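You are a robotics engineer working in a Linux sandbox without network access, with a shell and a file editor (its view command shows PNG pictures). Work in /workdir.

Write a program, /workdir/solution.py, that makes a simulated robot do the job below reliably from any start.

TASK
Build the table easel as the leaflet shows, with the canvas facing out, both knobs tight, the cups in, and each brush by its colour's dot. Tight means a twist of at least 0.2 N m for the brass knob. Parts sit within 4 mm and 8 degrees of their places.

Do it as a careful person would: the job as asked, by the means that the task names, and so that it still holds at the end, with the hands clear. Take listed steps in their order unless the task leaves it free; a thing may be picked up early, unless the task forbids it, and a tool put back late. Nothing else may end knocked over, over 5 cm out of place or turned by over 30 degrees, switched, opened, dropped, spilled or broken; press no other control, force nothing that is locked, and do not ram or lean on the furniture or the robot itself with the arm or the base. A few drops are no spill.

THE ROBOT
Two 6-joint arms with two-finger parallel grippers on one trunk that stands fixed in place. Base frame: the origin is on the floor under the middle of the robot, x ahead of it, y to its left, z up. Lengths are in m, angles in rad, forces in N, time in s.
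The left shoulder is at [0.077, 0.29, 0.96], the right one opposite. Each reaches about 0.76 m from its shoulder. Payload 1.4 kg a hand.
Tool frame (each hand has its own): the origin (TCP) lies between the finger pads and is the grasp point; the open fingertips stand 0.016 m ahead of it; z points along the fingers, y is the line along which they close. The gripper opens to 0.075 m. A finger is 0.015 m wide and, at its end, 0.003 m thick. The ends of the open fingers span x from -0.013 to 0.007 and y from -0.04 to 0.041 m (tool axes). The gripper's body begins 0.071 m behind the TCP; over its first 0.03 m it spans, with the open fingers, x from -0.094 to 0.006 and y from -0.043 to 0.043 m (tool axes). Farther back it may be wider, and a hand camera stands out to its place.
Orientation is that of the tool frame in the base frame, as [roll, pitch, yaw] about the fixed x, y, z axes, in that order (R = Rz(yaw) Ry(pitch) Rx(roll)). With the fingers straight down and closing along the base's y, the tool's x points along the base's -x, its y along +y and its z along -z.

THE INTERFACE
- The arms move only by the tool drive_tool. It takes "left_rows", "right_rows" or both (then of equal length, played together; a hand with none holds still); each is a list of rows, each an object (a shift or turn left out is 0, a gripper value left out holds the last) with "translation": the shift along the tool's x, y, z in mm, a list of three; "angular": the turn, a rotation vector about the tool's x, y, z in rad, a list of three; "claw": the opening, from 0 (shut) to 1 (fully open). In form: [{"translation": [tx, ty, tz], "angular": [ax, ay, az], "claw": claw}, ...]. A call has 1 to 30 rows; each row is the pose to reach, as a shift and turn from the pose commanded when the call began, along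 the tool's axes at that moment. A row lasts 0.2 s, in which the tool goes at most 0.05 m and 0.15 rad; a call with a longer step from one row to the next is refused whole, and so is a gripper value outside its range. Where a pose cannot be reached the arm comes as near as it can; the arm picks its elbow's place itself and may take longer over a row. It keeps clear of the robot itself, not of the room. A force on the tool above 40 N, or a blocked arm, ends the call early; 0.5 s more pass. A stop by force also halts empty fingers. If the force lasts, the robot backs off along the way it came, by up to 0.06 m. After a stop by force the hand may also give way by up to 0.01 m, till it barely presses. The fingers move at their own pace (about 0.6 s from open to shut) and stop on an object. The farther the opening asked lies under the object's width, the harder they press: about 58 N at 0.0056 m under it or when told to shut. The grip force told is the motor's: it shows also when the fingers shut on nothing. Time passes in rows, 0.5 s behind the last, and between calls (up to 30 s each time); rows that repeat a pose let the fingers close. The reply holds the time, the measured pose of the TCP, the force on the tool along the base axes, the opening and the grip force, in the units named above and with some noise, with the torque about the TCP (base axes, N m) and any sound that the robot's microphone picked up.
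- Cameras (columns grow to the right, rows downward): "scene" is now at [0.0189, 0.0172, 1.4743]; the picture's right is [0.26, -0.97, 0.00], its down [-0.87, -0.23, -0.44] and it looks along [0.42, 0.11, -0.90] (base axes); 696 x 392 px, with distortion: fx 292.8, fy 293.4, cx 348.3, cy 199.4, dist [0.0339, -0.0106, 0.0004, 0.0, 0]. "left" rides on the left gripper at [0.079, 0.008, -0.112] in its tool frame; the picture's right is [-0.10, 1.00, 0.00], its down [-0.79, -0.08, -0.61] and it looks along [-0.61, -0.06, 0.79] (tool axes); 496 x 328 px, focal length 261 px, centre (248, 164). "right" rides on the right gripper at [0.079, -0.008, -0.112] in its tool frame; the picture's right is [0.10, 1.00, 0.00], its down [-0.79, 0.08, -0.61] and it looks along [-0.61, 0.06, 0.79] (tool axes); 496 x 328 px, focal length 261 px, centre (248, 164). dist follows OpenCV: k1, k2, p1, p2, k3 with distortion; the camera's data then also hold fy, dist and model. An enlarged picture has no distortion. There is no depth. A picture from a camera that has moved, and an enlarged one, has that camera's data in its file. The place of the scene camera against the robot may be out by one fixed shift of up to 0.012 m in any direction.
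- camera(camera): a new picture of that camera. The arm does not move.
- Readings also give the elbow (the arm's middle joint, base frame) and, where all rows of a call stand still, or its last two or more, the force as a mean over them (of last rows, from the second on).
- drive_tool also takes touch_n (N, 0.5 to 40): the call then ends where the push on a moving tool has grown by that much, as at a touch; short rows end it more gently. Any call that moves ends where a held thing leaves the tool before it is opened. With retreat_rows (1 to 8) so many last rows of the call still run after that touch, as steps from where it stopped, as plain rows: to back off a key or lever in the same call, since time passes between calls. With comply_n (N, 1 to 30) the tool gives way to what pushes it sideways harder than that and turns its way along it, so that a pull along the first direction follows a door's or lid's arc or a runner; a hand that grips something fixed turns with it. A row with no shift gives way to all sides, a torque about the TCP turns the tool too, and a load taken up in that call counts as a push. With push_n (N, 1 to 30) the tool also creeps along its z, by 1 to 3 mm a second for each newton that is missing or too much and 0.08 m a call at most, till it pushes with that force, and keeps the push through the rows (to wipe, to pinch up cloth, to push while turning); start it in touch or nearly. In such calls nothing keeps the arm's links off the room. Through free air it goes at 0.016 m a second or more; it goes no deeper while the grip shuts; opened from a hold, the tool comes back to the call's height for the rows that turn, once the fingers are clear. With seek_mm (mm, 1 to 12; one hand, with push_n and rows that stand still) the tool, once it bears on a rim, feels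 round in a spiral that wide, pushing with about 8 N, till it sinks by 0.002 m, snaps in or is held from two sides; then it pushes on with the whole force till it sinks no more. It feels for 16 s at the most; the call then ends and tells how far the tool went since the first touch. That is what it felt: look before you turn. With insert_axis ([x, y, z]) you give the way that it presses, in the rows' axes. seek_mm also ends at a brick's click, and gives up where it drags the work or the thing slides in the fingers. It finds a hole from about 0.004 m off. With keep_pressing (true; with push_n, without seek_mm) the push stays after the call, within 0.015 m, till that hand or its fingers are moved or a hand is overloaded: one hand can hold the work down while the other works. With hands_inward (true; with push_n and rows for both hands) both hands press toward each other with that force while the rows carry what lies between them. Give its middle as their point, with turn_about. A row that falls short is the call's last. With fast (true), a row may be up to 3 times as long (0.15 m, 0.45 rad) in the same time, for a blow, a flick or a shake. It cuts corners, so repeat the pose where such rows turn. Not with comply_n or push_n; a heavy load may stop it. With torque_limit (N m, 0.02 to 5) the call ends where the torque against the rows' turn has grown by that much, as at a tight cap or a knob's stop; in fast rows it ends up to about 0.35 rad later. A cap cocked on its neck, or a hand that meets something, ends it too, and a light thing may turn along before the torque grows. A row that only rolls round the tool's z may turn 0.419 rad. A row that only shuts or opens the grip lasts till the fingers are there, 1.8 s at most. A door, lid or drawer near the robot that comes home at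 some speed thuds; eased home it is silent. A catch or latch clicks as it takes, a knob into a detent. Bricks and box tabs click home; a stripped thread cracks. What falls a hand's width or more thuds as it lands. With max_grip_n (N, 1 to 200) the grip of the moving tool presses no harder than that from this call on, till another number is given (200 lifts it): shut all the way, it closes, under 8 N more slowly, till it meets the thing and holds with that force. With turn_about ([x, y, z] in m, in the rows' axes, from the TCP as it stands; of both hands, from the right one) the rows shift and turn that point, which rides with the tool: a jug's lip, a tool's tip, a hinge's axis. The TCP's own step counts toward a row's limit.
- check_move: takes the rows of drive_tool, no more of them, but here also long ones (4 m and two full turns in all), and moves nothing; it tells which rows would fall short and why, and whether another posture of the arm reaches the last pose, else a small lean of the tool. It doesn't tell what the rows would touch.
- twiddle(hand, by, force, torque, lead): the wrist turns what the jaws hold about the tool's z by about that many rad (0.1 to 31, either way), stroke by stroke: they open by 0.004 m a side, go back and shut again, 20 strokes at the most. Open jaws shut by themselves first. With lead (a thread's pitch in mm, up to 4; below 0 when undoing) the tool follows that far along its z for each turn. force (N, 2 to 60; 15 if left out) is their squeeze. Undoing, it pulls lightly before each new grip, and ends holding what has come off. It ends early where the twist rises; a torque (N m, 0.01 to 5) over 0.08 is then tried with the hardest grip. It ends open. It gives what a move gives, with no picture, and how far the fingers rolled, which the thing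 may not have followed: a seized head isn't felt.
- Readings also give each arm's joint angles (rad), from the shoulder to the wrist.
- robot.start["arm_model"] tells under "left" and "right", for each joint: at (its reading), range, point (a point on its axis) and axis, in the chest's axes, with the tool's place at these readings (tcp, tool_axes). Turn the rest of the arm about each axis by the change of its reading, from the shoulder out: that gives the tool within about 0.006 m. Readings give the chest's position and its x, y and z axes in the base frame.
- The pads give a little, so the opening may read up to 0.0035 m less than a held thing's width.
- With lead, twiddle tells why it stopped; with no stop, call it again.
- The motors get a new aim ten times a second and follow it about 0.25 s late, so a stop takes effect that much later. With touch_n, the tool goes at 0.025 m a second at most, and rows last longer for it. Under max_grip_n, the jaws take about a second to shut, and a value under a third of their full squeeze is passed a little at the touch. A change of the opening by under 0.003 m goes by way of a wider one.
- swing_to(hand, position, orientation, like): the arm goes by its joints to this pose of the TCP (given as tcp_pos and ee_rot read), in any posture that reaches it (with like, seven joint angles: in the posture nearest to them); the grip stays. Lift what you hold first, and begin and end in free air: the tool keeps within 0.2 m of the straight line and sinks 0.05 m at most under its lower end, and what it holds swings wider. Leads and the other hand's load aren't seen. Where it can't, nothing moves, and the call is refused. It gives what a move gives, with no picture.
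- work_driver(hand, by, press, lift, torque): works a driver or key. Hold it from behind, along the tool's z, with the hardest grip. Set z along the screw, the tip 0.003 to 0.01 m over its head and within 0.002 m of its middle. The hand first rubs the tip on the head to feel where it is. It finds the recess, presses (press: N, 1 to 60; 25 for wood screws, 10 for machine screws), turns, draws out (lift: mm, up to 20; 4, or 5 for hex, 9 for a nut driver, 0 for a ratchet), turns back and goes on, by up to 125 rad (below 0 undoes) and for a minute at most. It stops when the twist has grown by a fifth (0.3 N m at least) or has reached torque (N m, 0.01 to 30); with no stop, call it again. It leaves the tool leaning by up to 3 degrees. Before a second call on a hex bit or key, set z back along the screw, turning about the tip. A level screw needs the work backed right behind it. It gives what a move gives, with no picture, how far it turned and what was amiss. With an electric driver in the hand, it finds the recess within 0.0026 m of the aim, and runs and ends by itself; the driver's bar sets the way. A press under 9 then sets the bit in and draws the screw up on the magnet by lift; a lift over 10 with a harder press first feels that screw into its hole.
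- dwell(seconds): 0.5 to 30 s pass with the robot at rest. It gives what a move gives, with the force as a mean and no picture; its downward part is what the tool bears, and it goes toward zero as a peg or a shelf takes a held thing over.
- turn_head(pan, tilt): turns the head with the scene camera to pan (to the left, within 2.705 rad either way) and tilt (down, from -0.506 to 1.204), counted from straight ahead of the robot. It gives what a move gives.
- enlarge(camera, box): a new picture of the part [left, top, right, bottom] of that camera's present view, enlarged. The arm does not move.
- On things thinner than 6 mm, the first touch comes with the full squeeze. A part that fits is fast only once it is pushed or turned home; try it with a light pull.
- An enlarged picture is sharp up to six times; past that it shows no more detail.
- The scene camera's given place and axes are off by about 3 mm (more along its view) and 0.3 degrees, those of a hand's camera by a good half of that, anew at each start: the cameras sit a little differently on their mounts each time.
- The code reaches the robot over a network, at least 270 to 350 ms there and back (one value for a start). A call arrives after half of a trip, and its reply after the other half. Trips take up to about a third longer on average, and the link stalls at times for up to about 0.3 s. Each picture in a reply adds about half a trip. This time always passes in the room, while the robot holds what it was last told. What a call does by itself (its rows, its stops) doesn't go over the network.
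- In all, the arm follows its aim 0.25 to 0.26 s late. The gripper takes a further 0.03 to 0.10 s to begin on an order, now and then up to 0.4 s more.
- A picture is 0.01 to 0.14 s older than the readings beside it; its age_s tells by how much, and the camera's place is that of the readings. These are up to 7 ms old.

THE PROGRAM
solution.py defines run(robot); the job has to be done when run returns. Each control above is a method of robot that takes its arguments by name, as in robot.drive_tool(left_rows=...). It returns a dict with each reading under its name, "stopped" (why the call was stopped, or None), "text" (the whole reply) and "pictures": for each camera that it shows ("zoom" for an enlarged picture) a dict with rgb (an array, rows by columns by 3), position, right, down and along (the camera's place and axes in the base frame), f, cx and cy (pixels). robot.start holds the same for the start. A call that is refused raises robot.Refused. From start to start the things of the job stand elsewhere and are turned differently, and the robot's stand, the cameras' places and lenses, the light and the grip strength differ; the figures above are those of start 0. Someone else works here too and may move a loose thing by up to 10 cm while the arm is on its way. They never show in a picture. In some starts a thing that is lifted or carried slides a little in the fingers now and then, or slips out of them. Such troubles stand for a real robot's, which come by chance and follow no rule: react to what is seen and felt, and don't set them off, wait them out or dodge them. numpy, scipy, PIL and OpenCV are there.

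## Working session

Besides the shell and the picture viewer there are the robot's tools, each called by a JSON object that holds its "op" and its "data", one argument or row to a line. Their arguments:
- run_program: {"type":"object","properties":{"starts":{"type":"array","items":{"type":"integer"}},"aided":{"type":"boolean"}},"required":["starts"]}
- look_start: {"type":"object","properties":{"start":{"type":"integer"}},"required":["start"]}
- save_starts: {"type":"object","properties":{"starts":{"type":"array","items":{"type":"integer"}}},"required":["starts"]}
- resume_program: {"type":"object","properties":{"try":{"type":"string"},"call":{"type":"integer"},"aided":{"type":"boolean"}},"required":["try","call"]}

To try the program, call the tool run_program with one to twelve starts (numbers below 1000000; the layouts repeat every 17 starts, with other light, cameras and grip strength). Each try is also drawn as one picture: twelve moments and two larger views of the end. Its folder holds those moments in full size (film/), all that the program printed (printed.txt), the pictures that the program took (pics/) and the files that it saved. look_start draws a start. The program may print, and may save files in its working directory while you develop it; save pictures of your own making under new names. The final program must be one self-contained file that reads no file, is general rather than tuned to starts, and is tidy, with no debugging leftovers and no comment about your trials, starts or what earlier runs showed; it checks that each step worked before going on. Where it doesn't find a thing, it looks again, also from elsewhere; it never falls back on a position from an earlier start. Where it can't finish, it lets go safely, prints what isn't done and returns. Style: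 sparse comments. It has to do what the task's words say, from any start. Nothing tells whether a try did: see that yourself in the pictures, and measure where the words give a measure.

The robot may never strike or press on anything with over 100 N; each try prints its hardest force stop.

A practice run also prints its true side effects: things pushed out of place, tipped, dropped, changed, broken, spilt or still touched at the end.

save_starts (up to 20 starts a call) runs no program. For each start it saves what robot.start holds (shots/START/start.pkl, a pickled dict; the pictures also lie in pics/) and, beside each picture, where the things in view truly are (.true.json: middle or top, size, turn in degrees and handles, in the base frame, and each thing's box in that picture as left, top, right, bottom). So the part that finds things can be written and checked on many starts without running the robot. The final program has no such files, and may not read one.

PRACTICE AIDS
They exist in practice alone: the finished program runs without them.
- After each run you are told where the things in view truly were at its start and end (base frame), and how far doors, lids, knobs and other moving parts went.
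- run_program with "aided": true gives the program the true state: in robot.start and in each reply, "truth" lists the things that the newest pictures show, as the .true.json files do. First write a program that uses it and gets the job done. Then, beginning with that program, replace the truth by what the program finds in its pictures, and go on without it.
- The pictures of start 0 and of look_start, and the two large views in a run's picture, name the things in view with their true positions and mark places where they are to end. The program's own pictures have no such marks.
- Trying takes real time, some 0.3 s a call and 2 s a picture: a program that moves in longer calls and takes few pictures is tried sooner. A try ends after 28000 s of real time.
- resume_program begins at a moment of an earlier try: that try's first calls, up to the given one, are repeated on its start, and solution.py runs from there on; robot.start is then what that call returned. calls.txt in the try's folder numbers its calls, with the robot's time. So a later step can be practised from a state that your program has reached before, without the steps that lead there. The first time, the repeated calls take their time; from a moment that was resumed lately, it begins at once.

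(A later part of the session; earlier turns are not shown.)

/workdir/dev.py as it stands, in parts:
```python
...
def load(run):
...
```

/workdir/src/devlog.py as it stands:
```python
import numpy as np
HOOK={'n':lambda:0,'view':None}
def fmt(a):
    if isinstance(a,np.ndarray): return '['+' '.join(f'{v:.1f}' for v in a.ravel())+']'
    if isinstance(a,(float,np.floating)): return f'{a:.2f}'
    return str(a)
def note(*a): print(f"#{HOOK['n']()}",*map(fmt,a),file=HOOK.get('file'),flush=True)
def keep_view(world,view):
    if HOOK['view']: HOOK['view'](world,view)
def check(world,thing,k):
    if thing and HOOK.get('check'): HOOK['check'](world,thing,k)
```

View /workdir/tmp/a.png

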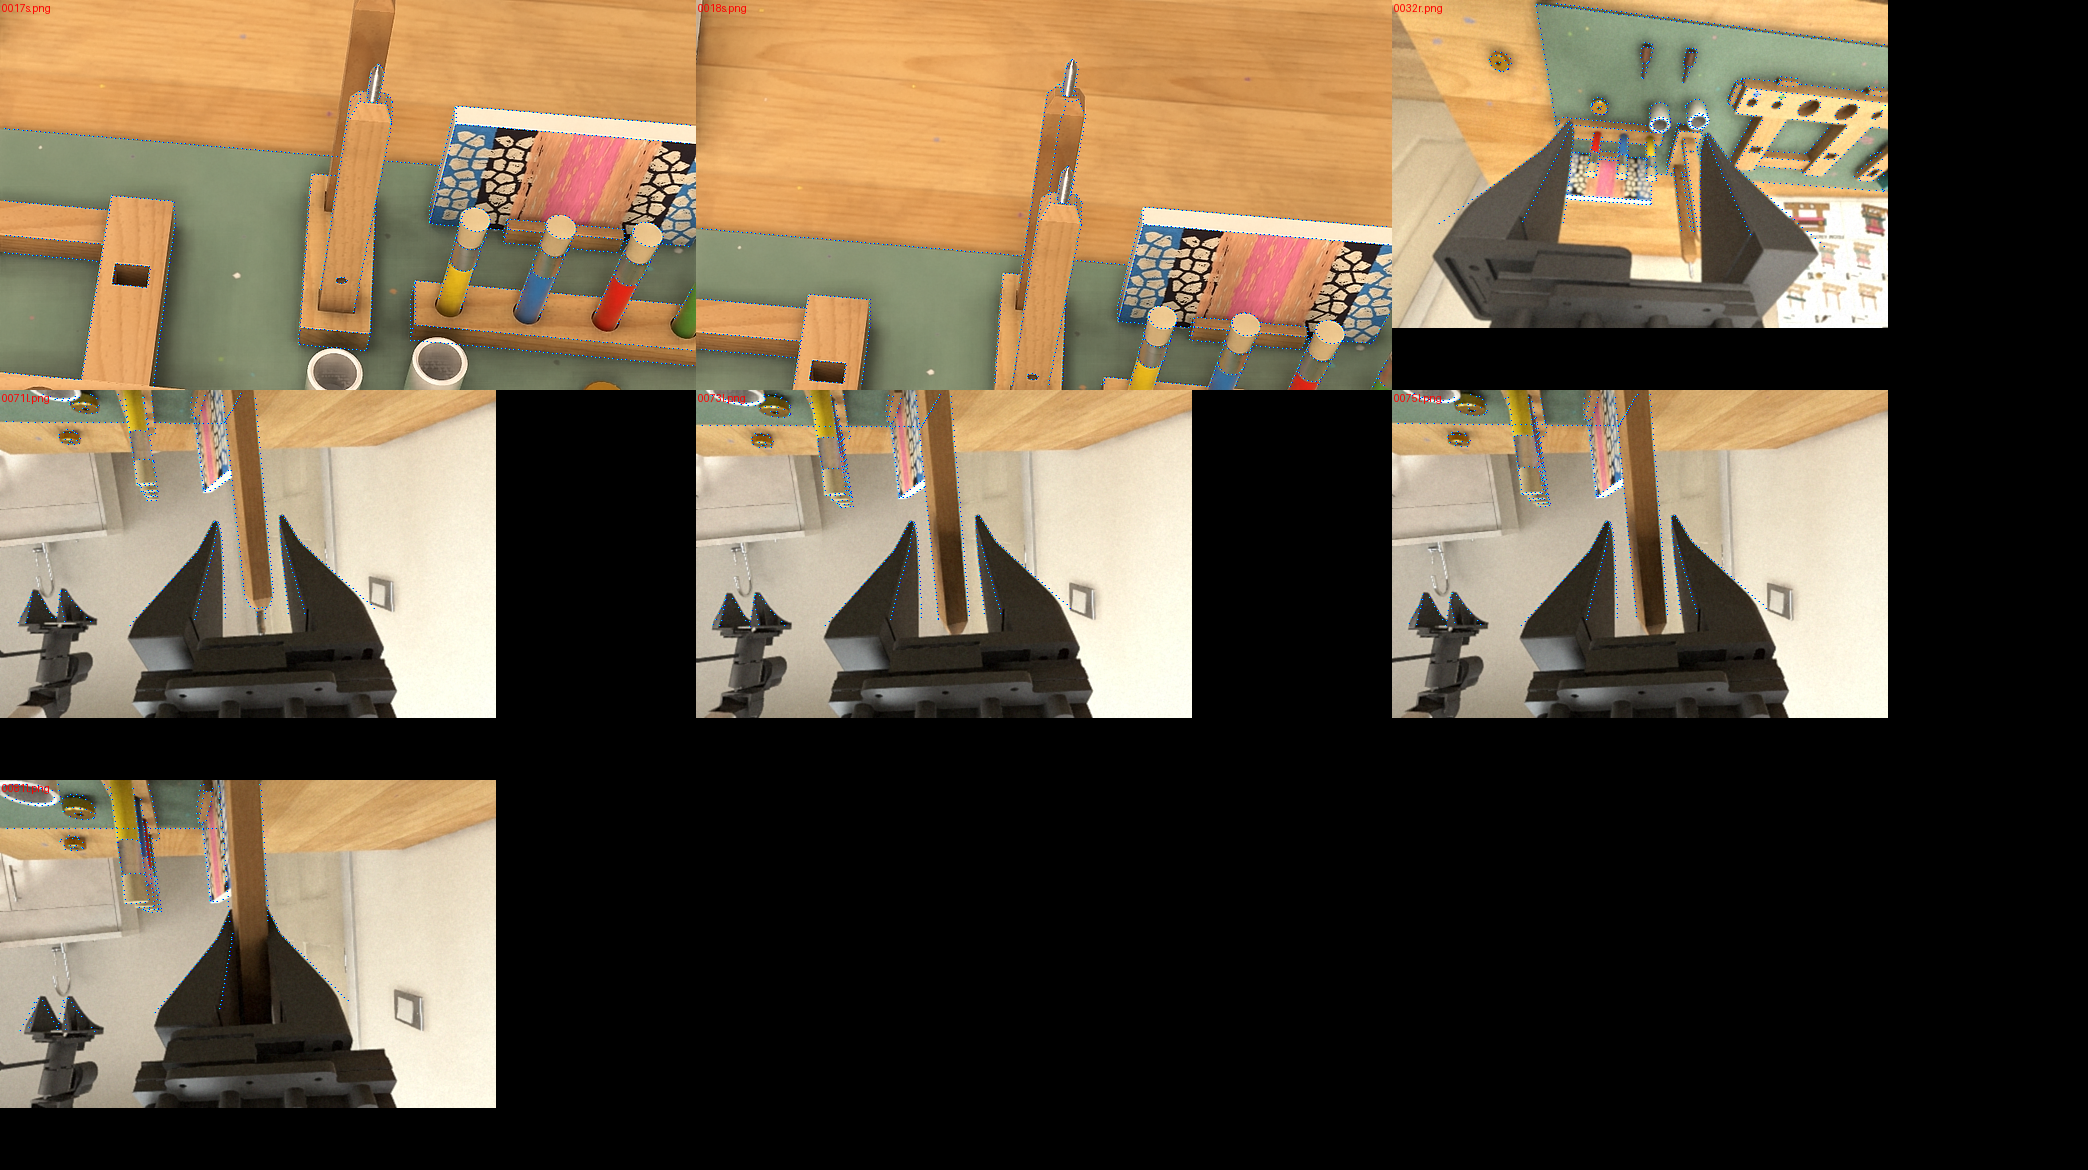

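{"op": "resume_program", "data": {
  "try": "015_start0",
  "call": 428,
  "aided": true
}}

```text
start 0: the program ran to its end; ended at 1058 s after 56 calls; force stops 0; side effects: easel nut1 is still touched; picture: runs/016_start0/film.png
truly, at the start (base frame, m): easel upright middle [0.59, -0.09, 0.863], turned -90.0 degrees; ledge peg middle [0.394, -0.12, 0.756], turned -90.0 degrees; easel upright middle [0.52, -0.09, 0.863], turned -90.0 degrees; ledge peg middle [0.394, -0.18, 0.756], turned -90.0 degrees; bottom brace middle [0.49, 0.29, 0.765], turned 0.0 degrees; canvas ledge middle [0.49, 0.354, 0.771], turned 0.0 degrees; canvas clamp middle [0.49, 0.437, 0.761], turned -180.0 degrees; top rail middle [0.49, 0.49, 0.764], turned 0.0 degrees; painted canvas middle [0.6, -0.225, 0.799], turned -90.0 degrees; dipping cup middle [0.47, -0.09, 0.769], turned 51.0 degrees; dipping cup middle [0.45, -0.177, 0.769], turned -90.0 degrees; red stencil brush middle [0.525, -0.245, 0.802], turned -90.0 degrees; yellow stencil brush middle [0.525, -0.155, 0.802], turned -90.0 degrees; green stencil brush middle [0.525, -0.29, 0.802], turned -90.0 degrees; blue stencil brush middle [0.525, -0.2, 0.802], turned -90.0 degrees; brass knob middle [0.352, -0.216, 0.756], turned 163.0 degrees
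truly, at the end (base frame, m): easel upright middle [0.522, 0.031, 0.868], turned -90.0 degrees; easel upright middle [0.524, 0.17, 0.868], turned -90.0 degrees; bottom brace middle [0.521, 0.101, 0.783], turned -90.0 degrees; canvas ledge middle [0.515, 0.1, 0.826], turned -90.0 degrees; canvas clamp middle [0.518, 0.1, 0.929], turned -91.0 degrees; top rail middle [0.526, 0.101, 0.964], turned -90.0 degrees; painted canvas middle [0.508, 0.102, 0.877], turned -90.0 degrees; dipping cup middle [0.47, -0.09, 0.769], turned 51.0 degrees; dipping cup middle [0.45, -0.177, 0.769], turned -90.0 degrees; red stencil brush middle [0.525, -0.245, 0.802], turned -90.0 degrees; yellow stencil brush middle [0.525, -0.155, 0.802], turned -90.0 degrees; green stencil brush middle [0.525, -0.29, 0.802], turned -90.0 degrees; blue stencil brush middle [0.525, -0.2, 0.802], turned -90.0 degrees; brass knob middle [0.527, 0.17, 0.976], turned -123.0 degrees; brass knob middle [0.475, -0.33, 0.749], turned 126.0 degrees; easel base middle [0.491, 0.101, 0.763], turned -90.0 degrees
```

```bash
cd /workdir; grep -v " orient\|reach\|route" runs/016*/log.txt | sed 's/ lag .*//; s/  */ /g' | cut -c1-190; python -c "
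from dev import *
import re
C=load('16'); K=set(C[2][2])|set(C[1][2])|set(C[3][2])
for n,(a,k,r) in enumerate(C[1:]):
    if isinstance(r,dict):
        x={k:v for k,v in r.items() if k not in K}
        if x: print(n,x)"
```

```text
#430 stroke 66 -66 None now -66.16 T [-0.6 0.8 0.8] F [4.2 -0.8 2.7] off [-1.4 -3.0 1.6 -0.8 -3.1 0.0] w 25.20 10.90
#431 hold T [0.1 0.0 0.2] F [-1.2 -0.5 1.2] tw 1.09 10.70
#432 KNOB [(0.964, -89.0), (0.977, -11.0)]
#435 stroke -66.08 66 None now 65.98 T [0.2 0.4 -0.1] F [-0.9 1.4 -1.6] off [0.1 0.4 -0.3 0.7 0.5 0.0] w 38.00 0.00
#439 stroke 66 -66 None now -65.74 T [0.5 0.2 0.9] F [-5.1 -1.2 0.2] off [0.5 -1.0 -0.9 9.4 -5.8 0.0] w 25.50 16.30
#440 hold T [0.3 -0.4 0.6] F [-1.4 -0.8 0.2] tw 2.59 16.90
#441 KNOB [(0.964, -90.0), (0.977, -143.0)]
#444 stroke -65.74 66 None now 66.22 T [-0.7 -0.3 -0.4] F [-6.6 5.7 -3.6] off [-0.4 1.5 0.3 3.0 3.1 0.0] w 38.60 0.00
#449 stroke 66 -66 None now -65.74 T [0.9 -0.1 0.9] F [-8.9 -0.7 0.5] off [-1.6 -1.9 0.8 2.2 -0.5 0.0] w 24.60 16.70
#450 hold T [0.3 -0.2 0.2] F [-2.8 -0.3 0.8] tw 2.67 16.60
#451 KNOB [(0.964, -89.0), (0.977, 86.0)]
#454 stroke -65.73 66 None now 66.20 T [0.2 -0.3 -0.5] F [-9.3 4.7 -3.8] off [0.3 1.5 -1.0 -0.7 6.6 -0.0] w 37.70 0.00
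#458 stroke 66 -66 None now -65.50 T [1.5 -0.2 0.9] F [-10.9 -1.6 0.2] off [0.0 -0.1 -0.2 7.1 -4.8 0.0] w 25.20 12.80
#459 hold T [0.4 0.5 0.2] F [-0.1 0.1 1.5] tw 2.49 13.60
#460 KNOB [(0.964, -89.0), (0.976, -45.0)]
#463 stroke -65.73 66 None now 66.31 T [0.5 0.1 0.5] F [4.5 -3.0 1.7] off [0.1 3.3 0.3 3.4 6.0 0.0] w 38.30 0.10
#467 stroke 66 -66 None now -65.33 T [-0.2 0.1 2.1] F [-8.5 -1.4 -0.6] off [1.4 -1.0 -0.0 3.4 -3.8 0.0] w 24.90 10.50
#468 hold T [0.0 0.0 1.4] F [-2.1 -1.0 0.2] tw 2.64 10.00
#469 KNOB [(0.964, -91.0), (0.976, -121.0)]
#472 stroke -65.17 66 None now 66.23 T [-0.1 -0.1 -0.3] F [-7.4 4.1 -2.6] off [-0.6 1.8 -0.6 3.3 -0.2 0.0] w 38.00 0.00
#476 stroke 66 -66 None now -64.93 T [0.5 -0.1 1.5] F [-8.3 -0.1 -0.1] off [-0.4 3.9 1.0 13.0 -0.5 0.0] w 24.90 10.00
#477 hold T [0.0 0.1 1.2] F [-2.4 0.2 0.2] tw 2.90 9.80
#478 KNOB [(0.964, -91.0), (0.976, -123.0)]
#481 stroke -64.95 66 None now 66.57 T [-0.2 0.2 -0.7] F [-6.9 4.3 -4.1] off [-0.3 2.8 1.1 6.1 -3.9 0.0] w 37.70 0.10
#484 stopped stopped in row 11 (left hand): the held thing left the tool; the commanded pose is now the measured one
#484 CRASH Traceback (most recent call last):
 File "solution.py", line 24, in run
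 ~~~~~~^^^^^^^^^^
 File "solution.py", line 15, in stroke
 arm.play(aims[:1]); st=arm.send(aims[1:],**o); note(' stroke',a,b,st,'now',now(),'T',arm.torque*10,'F',arm.force,'off',gap(arm.H,at(now(),d))/MM,'w',arm.width/MM,arm.grip); return st
 ~~~~~~~~^^^^^^^^^^
 File "/workdir/src/f_robot.py", line 300, in play
 raise Setback('the %s arm met something' % self.name)
f_robot.Setback: the left arm met something

3 {'taken': ''}
12 {'taken': ''}
22 {'taken': ''}
31 {'taken': ''}
40 {'taken': ''}
49 {'taken': ''}
55 {'stopped in row 11 (left hand)': 'the held thing left the tool; the commanded pose is now the measured one'}
```

```bash
cd /workdir && ls && wc -l src/*.py harness.py mock.py && cat ed.py
```

```text
__pycache__
dev.py
ed.py
harness.py
jerr.py
mock.py
mont.py
pics
plot.py
runs
shots
solution.py
src
start0
stiff.py
tmp
  127 src/a_geom.py
   74 src/b_kin.py
  173 src/c_shape.py
  151 src/d_models.py
   11 src/devlog.py
  280 src/e_vision.py
  329 src/f_robot.py
  251 src/g_world.py
  269 src/h_plan.py
  237 src/i_job.py
   68 harness.py
   68 mock.py
 2038 total
def sub(f,a,b,n=1):
    import glob
    f=glob.glob(f'/workdir/src/{f}*.py')[0] if len(f)<3 else f
    s=open(f).read(); assert a in s,(f,a); assert n!=1 or s.count(a)==1,('many',f,a); open(f,'w').write(s.replace(a,b))
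def cut(f,a,b,new):
    import glob
    f=glob.glob(f'/workdir/src/{f}*.py')[0] if len(f)<3 else f
    s=open(f).read(); i=s.index(a); j=s.index(b,i+1) if b else len(s); open(f,'w').write(s[:i]+new+s[j:])
```

```bash
cd /workdir && cat src/a_geom.py src/b_kin.py src/c_shape.py src/devlog.py
```

```text
import itertools
import math
from types import SimpleNamespace

import cv2
import numpy as np
from scipy.linalg import block_diag
from scipy.spatial import ConvexHull
from devlog import note, keep_view, check  #dev

MM, DEG = 1e-3, math.pi / 180
EX, EY, EZ = np.eye(3)


# ---------------------------------------------------------------- geometry

def unit(v):
    v = np.asarray(v, float)
    return v / np.maximum(np.linalg.norm(v, axis=-1, keepdims=True), 1e-12)


def norm(v):
    return float(np.linalg.norm(v))


def rot(v):
    return cv2.Rodrigues(np.asarray(v, float))[0]


def rotvec(R):
    v = np.array([R[2, 1] - R[1, 2], R[0, 2] - R[2, 0], R[1, 0] - R[0, 1]]) / 2
    s, c = norm(v), (np.trace(R) - 1) / 2
    if s < 1e-6 and c < 0:
        return math.pi * unit(max((R + np.eye(3)).T, key=norm))
    return v * (math.atan2(s, c) / s if s > 1e-12 else 1.0)


def pose(p=(0, 0, 0), R=None):
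    T = np.eye(4)
    T[:3, 3] = p
    if R is not None:
        T[:3, :3] = R
    return T


def at_mm(x=0.0, y=0.0, z=0.0, R=None):
    return pose(np.array([x, y, z]) * MM, R)


def inv(T):
    return pose(-T[:3, :3].T @ T[:3, 3], T[:3, :3].T)


def apply(T, X):
    return np.asarray(X, float) @ T[:3, :3].T + T[:3, 3]


def shifted(T, d):
    return pose(T[:3, 3] + d, T[:3, :3])


def nudged(T, d):
    """T shifted by d[:3] and turned about its own origin by d[3:], in outer axes."""
    return pose(T[:3, 3] + d[:3], rot(d[3:]) @ T[:3, :3])


def gap(A, B):
    """The nudge that takes B to A."""
    return np.concatenate([A[:3, 3] - B[:3, 3], rotvec(A[:3, :3] @ B[:3, :3].T)])


def turned_about(T, point, v):
    R = rot(v)
    return pose(point + R @ (T[:3, 3] - point), R @ T[:3, :3])


def skew(v):
    return np.array([[0, -v[2], v[1]], [v[2], 0, -v[0]], [-v[1], v[0], 0.0]])


def lever(arm):
    """What a nudge at one point does at another, arm away."""
    M = np.eye(6)
    M[:3, 3:] = -skew(arm)
    return M


def spread(shift, turn):
    """The covariance of a nudge, from its deviations in mm and rad."""
    return np.diag(np.concatenate([np.ones(3) * shift * MM, np.ones(3) * turn]) ** 2)


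def spin(axis, degrees):
    return pose(R=rot(axis * degrees * DEG))


def heading(v):
    return math.atan2(v[1], v[0])


def wrap(a):
    return (a + math.pi) % (2 * math.pi) - math.pi


def angle(a, b):
    return math.atan2(norm(np.cross(a, b)), float(np.dot(a, b)))


def swing(a, b):
    """The least turn that takes direction a to direction b."""
    axis = np.cross(a, b)
    if norm(axis) < 1e-9:
        axis = np.cross(a, EX if abs(a[0]) < 0.9 else EY)
    return rot(unit(axis) * angle(a, b))


def tool_axes(yaw, tilt=0.0, roll=0.0):
    """Fingers down, their tips leant by tilt toward the heading yaw."""
    return rot(EZ * yaw) @ rot(EX * roll) @ rot(EY * -tilt) @ np.diag([-1.0, 1.0, -1.0])


def from_rpy(r):
    return rot(EZ * r[2]) @ rot(EY * r[1]) @ rot(EX * r[0])


def to_rpy(R):
    return [math.atan2(R[2, 1], R[2, 2]), -math.asin(np.clip(R[2, 0], -1, 1)), math.atan2(R[1, 0], R[0, 0])]
from a_geom import *  #dev


# ---------------------------------------------------------------- arm kinematics

class Chain:
    """One arm, with its angles counted from the pose: upper arm up, forearm ahead, fingers down."""
    AXES = np.array([EZ, EY, EY, EY, EX, EZ])
    ZERO = np.array([0, 0, math.pi / 2, math.pi / 2, math.pi / 2, 0])
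    USED = [0, 1, 3, 4, 5, 6]

    def __init__(self, model, chest):
        now = np.array(model['at'])[self.USED]
        points = np.array(model['point'])[self.USED] + chest
        axes = unit(np.array(model['axis'])[self.USED])
        M, at_zero, sign = np.eye(4), [], []
        for i in range(6):
            at_zero.append(apply(M, points[i]))
            sign.append(np.sign(M[:3, :3] @ axes[i] @ self.AXES[i]))
            M = M @ turned_about(np.eye(4), points[i], axes[i] * (self.ZERO[i] - now[i]))
        self.points, self.sign = np.array(at_zero), np.array(sign)
        self.home = pose(apply(M, np.array(model['tcp']) + chest), tool_axes(0))
        self.limits = np.sort((np.array(model['range'])[self.USED].T - self.ZERO) * self.sign, axis=0)
        self.cross = np.array([self.points[5, 0], self.points[0, 1], self.points[4, 2]])
        self.cross_in_tool = apply(inv(self.home), self.cross)
        self.shoulder = np.array([*self.points[0, :2], self.points[1, 2]])
        self.crook = math.atan2(*(self.points[3] - self.points[2])[[0, 2]])

    def forward(self, q):
        """The tool's pose, with a point on each joint's axis and that axis."""
        R, t = np.eye(3), np.zeros(3)
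        points, axes = np.empty((6, 3)), np.empty((6, 3))
        for i in range(6):
            points[i], axes[i] = R @ self.points[i] + t, R @ self.AXES[i]
            R = R @ rot(self.AXES[i] * q[i])
            t = points[i] - R @ self.points[i]
        return pose(t, R) @ self.home, points, axes

    def links(self, q):
        """The frames of forearm and wrist, each at its first joint, and of the tool."""
        T, points, _ = self.forward(q)
        return [pose(points[i], rot(EZ * q[0]) @ rot(EY * q[1:i + 1].sum())) for i in (2, 3)] + [T]

    def jacobian(self, q):
        T, points, axes = self.forward(q)
        return np.vstack([np.cross(axes, T[:3, 3] - points).T, axes.T])

    def solve(self, T):
        """The angles for one or many tool poses, limits aside; too far a pose gets a straight elbow."""
        w = T[..., :3, :3] @ self.cross_in_tool + T[..., :3, 3] - self.shoulder
        turn = np.arctan2(w[..., 1], w[..., 0])
        R = T[..., :3, :3] @ self.home[:3, :3].T
        cos, sin = np.cos(turn)[..., None], np.sin(turn)[..., None]
        ahead, across = cos * R[..., 0, :] + sin * R[..., 1, :], cos * R[..., 1, :] - sin * R[..., 0, :]
        pitch = np.arctan2(ahead[..., 2], R[..., 2, 2])
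        side = -np.arcsin(np.clip(across[..., 2], -1, 1))
        roll = np.arctan2(across[..., 0], across[..., 1])
        drop = self.points[3, 2] - self.cross[2]
        r = np.hypot(w[..., 0], w[..., 1]) + drop * np.sin(pitch) - (self.points[1, 0] - self.shoulder[0])
        z = w[..., 2] + drop * np.cos(pitch)
        a, b = norm(self.points[2] - self.points[1]), norm(self.points[3] - self.points[2])
        bend = np.arccos(np.clip((r * r + z * z - a * a - b * b) / (2 * a * b), -1, 1))
        lean = np.arctan2(r, z) - np.arctan2(b * np.sin(bend), a + b * np.cos(bend))
        elbow = bend - self.crook
        return np.stack([turn, lean, elbow, pitch - lean - elbow, side, roll], -1)

    def within_reach(self, q):
        low = np.maximum(self.limits[0], [-9, -9, 0.15 - self.crook, -9, -9, -9])
        return np.clip(q, low + 0.005, self.limits[1] - 0.005)

    def slack(self, q):
        """How far (rad) the angles are from the joints' ends and from a straight elbow."""
        ends = np.minimum(q - self.limits[0], self.limits[1] - q).min(-1)
        return np.minimum(ends, (q[..., 2] + self.crook - 0.25) / 2)
from b_kin import *  #dev


# ---------------------------------------------------------------- shapes (given in mm, kept in m)

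class Shape:
    """Convex solids, for sight lines and clearance, with the edges and colours that a camera sees."""

    def __init__(self, grain=8):
        self.solids, self.corners, self.skin, self.edges, self.spots, self.paints = [], [], [], [], [], []
        self.grain = grain * MM

    def solid(self, points):
        points = np.array(points, float) * MM
        hull = ConvexHull(points)
        self.solids.append(np.unique(hull.equations.round(7), axis=0))
        self.corners.append(points[hull.vertices])
        for i, j, a, b in creases(hull):
            self.skin.append(np.linspace(a, b, int(norm(b - a) / self.grain) + 2))
        return hull

    def block(self, xs, ys, zs):
        self.solid(list(itertools.product(xs, ys, zs)))
        return self

    def rod(self, a, b, radius, sides=8):
        ring = circle(sides, 0.5) @ swing(EZ, unit(np.subtract(b, a))).T * radius / math.cos(math.pi / sides)
        self.solid(np.vstack([ring + a, ring + b]))
        return self

    def spot(self, point, normal, paint):
        self.spots.append([*point, *normal])
        self.paints.append(paint)

    def hull(self, points, paint=None):
        hull = self.solid(points)
        normals = hull.equations[:, :3]
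        for i, j, a, b in creases(hull):
            self.edges.append([*a, *b, *normals[i], *normals[j], normals[i] @ normals[j] < 0.6, len(self.solids) - 1])
        for face, n in zip(hull.simplices, normals):
            a, b, c = hull.points[face]
            if paint and norm(np.cross(b - a, c - a)) > 4e-4:
                for w in ((1, 1, 1), (4, 1, 1), (1, 4, 1), (1, 1, 4)):
                    self.spot(np.dot(w, [a, b, c]) / sum(w), n, paint)
        return self

    def box(self, xs, ys, zs, paint=None):
        return self.hull(list(itertools.product(xs, ys, zs)), paint)

    def outline(self, points, normal):
        points = np.array(points, float) * MM
        for a, b in zip(points, np.roll(points, -1, axis=0)):
            self.edges.append([*a, *b, *normal, *normal, True, -1])
        return self

    def slot(self, x, y, z, dx, dy, up=1):
        signs = ((-1, -1), (1, -1), (1, 1), (-1, 1))
        return self.outline([(x + i * dx / 2, y + j * dy / 2, z) for i, j in signs], EZ * up)

    def ring(self, centre, radius, normal=EZ):
        return self.outline(np.array(centre) + radius * 1.003 * circle(32) @ swing(EZ, normal).T, normal)

    def lathe(self, profile, paint=None, rims=None):
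        """A convex body of revolution about z, from (radius, z) pairs; rims lists the sharp ones."""
        self.solid([p for r, z in profile for p in circle(10) * r * 0.99 + EZ * z])
        spokes, mids = circle(40), circle(40, 0.5)
        slopes = [(0, -1)] + [unit([z1 - z0, r0 - r1]) for (r0, z0), (r1, z1) in zip(profile, profile[1:])] + [(0, 1)]
        normals = [mids * s[0] + EZ * s[1] for s in slopes]
        rings = [(spokes * r * 1.001 + EZ * z) * MM for r, z in profile]
        for k, ring in enumerate(rings):
            sharp = k in rims if rims is not None else np.dot(slopes[k], slopes[k + 1]) < 0.8
            for i in range(40):
                self.edges.append([*ring[i], *ring[(i + 1) % 40], *normals[k][i], *normals[k + 1][i], sharp, -1])
            for i in range(40 if k else 0):
                self.edges.append([*rings[k - 1][i], *ring[i], *normals[k][i - 1], *normals[k][i], False, -1])
                if paint and i % 3 == 0 and profile[k][1] - profile[k - 1][1] > 5:
                    for s in (0.25, 0.5, 0.75):
                        self.spot(s * ring[i] + (1 - s) * rings[k - 1][i], normals[k][i], paint)
        return self

    def done(self):
        self.edges = np.array(self.edges, float).reshape(-1, 14)
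        self.spots, self.paints = np.array(self.spots, float).reshape(-1, 6), np.array(self.paints)
        self.points = np.vstack(self.corners)
        self.skin = np.unique(np.vstack(self.skin).round(5), axis=0)
        self.low, self.high = self.points.min(0), self.points.max(0)
        self.middle = (self.low + self.high) / 2
        self.radius = np.linalg.norm(self.points - self.middle, axis=1).max()
        self.planes = np.vstack(self.solids)
        self.firsts = np.cumsum([0] + [len(s) for s in self.solids[:-1]])
        return self

    def outside(self, X):
        d = np.abs(X - self.middle) - (self.high - self.middle)
        return np.maximum(np.maximum(d[..., 0], d[..., 1]), d[..., 2])

    def depths(self, X):
        """For each point and solid, about how far the point is outside it."""
        return np.maximum.reduceat(X @ self.planes[:, :3].T + self.planes[:, 3], self.firsts, axis=1)

    def hides(self, eye, X, grow):
        ray = X - eye
        s = np.clip(ray @ (self.middle - eye) / np.maximum((ray * ray).sum(1), 1e-12), 0, 1)
        near = np.linalg.norm(eye + ray * s[:, None] - self.middle, axis=1) < self.radius + max(grow, 0)
        hidden = np.zeros(len(X), bool)
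        if near.any():
            start = self.planes[:, :3] @ eye + self.planes[:, 3] - grow
            rate = ray[near] @ self.planes[:, :3].T
            rate[np.abs(rate) < 1e-12] = 1e-12
            t = -start / rate
            enter = np.maximum.reduceat(np.where(rate < 0, t, 0), self.firsts, axis=1)
            leave = np.minimum.reduceat(np.where(rate > 0, t, 1), self.firsts, axis=1)
            hidden[near] = (np.maximum(enter, 0) < np.minimum(leave, 1)).any(1)
        return hidden

    def sample(self, eye, step):
        """Points, tangents and edge numbers on the edges seen from eye, step rad apart."""
        e = self.edges
        sight = unit(eye - (e[:, :3] + e[:, 3:6]) / 2)
        f1, f2 = (e[:, 6:9] * sight).sum(1), (e[:, 9:12] * sight).sum(1)
        flat = (e[:, 6:9] == e[:, 9:12]).all(1)
        crease = (e[:, 12] > 0) & (np.minimum(f1, f2) > np.where(flat, 0.2, 0.1))
        index = np.flatnonzero(crease | (f1 * f2 < 0))
        a, b = e[index, :3], e[index, 3:6]
        arc = np.linalg.norm(unit(a - eye) - unit(b - eye), axis=1)
        ends = np.cumsum(arc)
        marks = np.arange(step / 2, ends[-1] if len(ends) else 0, step)
        k = np.searchsorted(ends, marks)
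        s = (ends[k] - marks) / arc[k]
        da, db = np.linalg.norm(a[k] - eye, axis=1), np.linalg.norm(b[k] - eye, axis=1)
        s = (s / da / (s / da + (1 - s) / db))[:, None]
        X, tangent, index = a[k] * s + b[k] * (1 - s), unit(b[k] - a[k]), index[k]
        keep = ~self.hides(eye, X, -0.15 * MM)
        if len(self.solids) > 1 and len(X):
            keep &= (e[index, 13] < 0) | ((self.depths(X) < 0.05 * MM).sum(1) < 2)
        return X[keep], tangent[keep], index[keep]


def creases(hull):
    for i, face in enumerate(hull.simplices):
        for j in hull.neighbors[i]:
            if j > i and hull.equations[i, :3] @ hull.equations[j, :3] < 0.9999:
                yield (i, j, *hull.points[sorted(set(face) & set(hull.simplices[j]))])


def clearance(these, those, enough):
    """The least distance between two lists of (shape, pose), counted up to enough."""
    if not these or not those:
        return enough
    middles = [np.array([apply(T, s.middle) for s, T in group]) for group in (these, those)]
    radii = [np.array([s.radius for s, _ in group]) for group in (these, those)]
    apart = np.linalg.norm(middles[0][:, None] - middles[1], axis=2) - radii[0][:, None] - radii[1]
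    least = enough
    for i, j in zip(*np.nonzero(apart < enough)):
        (a, A), (b, B) = these[i], those[j]
        M = inv(B) @ A
        pairs = (a, b, M), (b, a, inv(M))
        if all(q.outside(apply(N, p.middle)) < p.radius + least for p, q, N in pairs):
            for p, q, N in pairs:
                X = apply(N, p.skin)
                X = X[q.outside(X) < least]
                if len(X):
                    least = min(least, q.depths(X).min())
    return least


def circle(n, phase=0.0):
    a = (np.arange(n) + phase) * 2 * math.pi / n
    return np.stack([np.cos(a), np.sin(a), 0 * a], axis=1)


def span(size, middle=0.0):
    return middle - size / 2, middle + size / 2
import numpy as np
HOOK={'n':lambda:0,'view':None}
def fmt(a):
    if isinstance(a,np.ndarray): return '['+' '.join(f'{v:.1f}' for v in a.ravel())+']'
    if isinstance(a,(float,np.floating)): return f'{a:.2f}'
    return str(a)
def note(*a): print(f"#{HOOK['n']()}",*map(fmt,a),file=HOOK.get('file'),flush=True)
def keep_view(world,view):
    if HOOK['view']: HOOK['view'](world,view)
def check(world,thing,k):
    if thing and HOOK.get('check'): HOOK['check'](world,thing,k)
```

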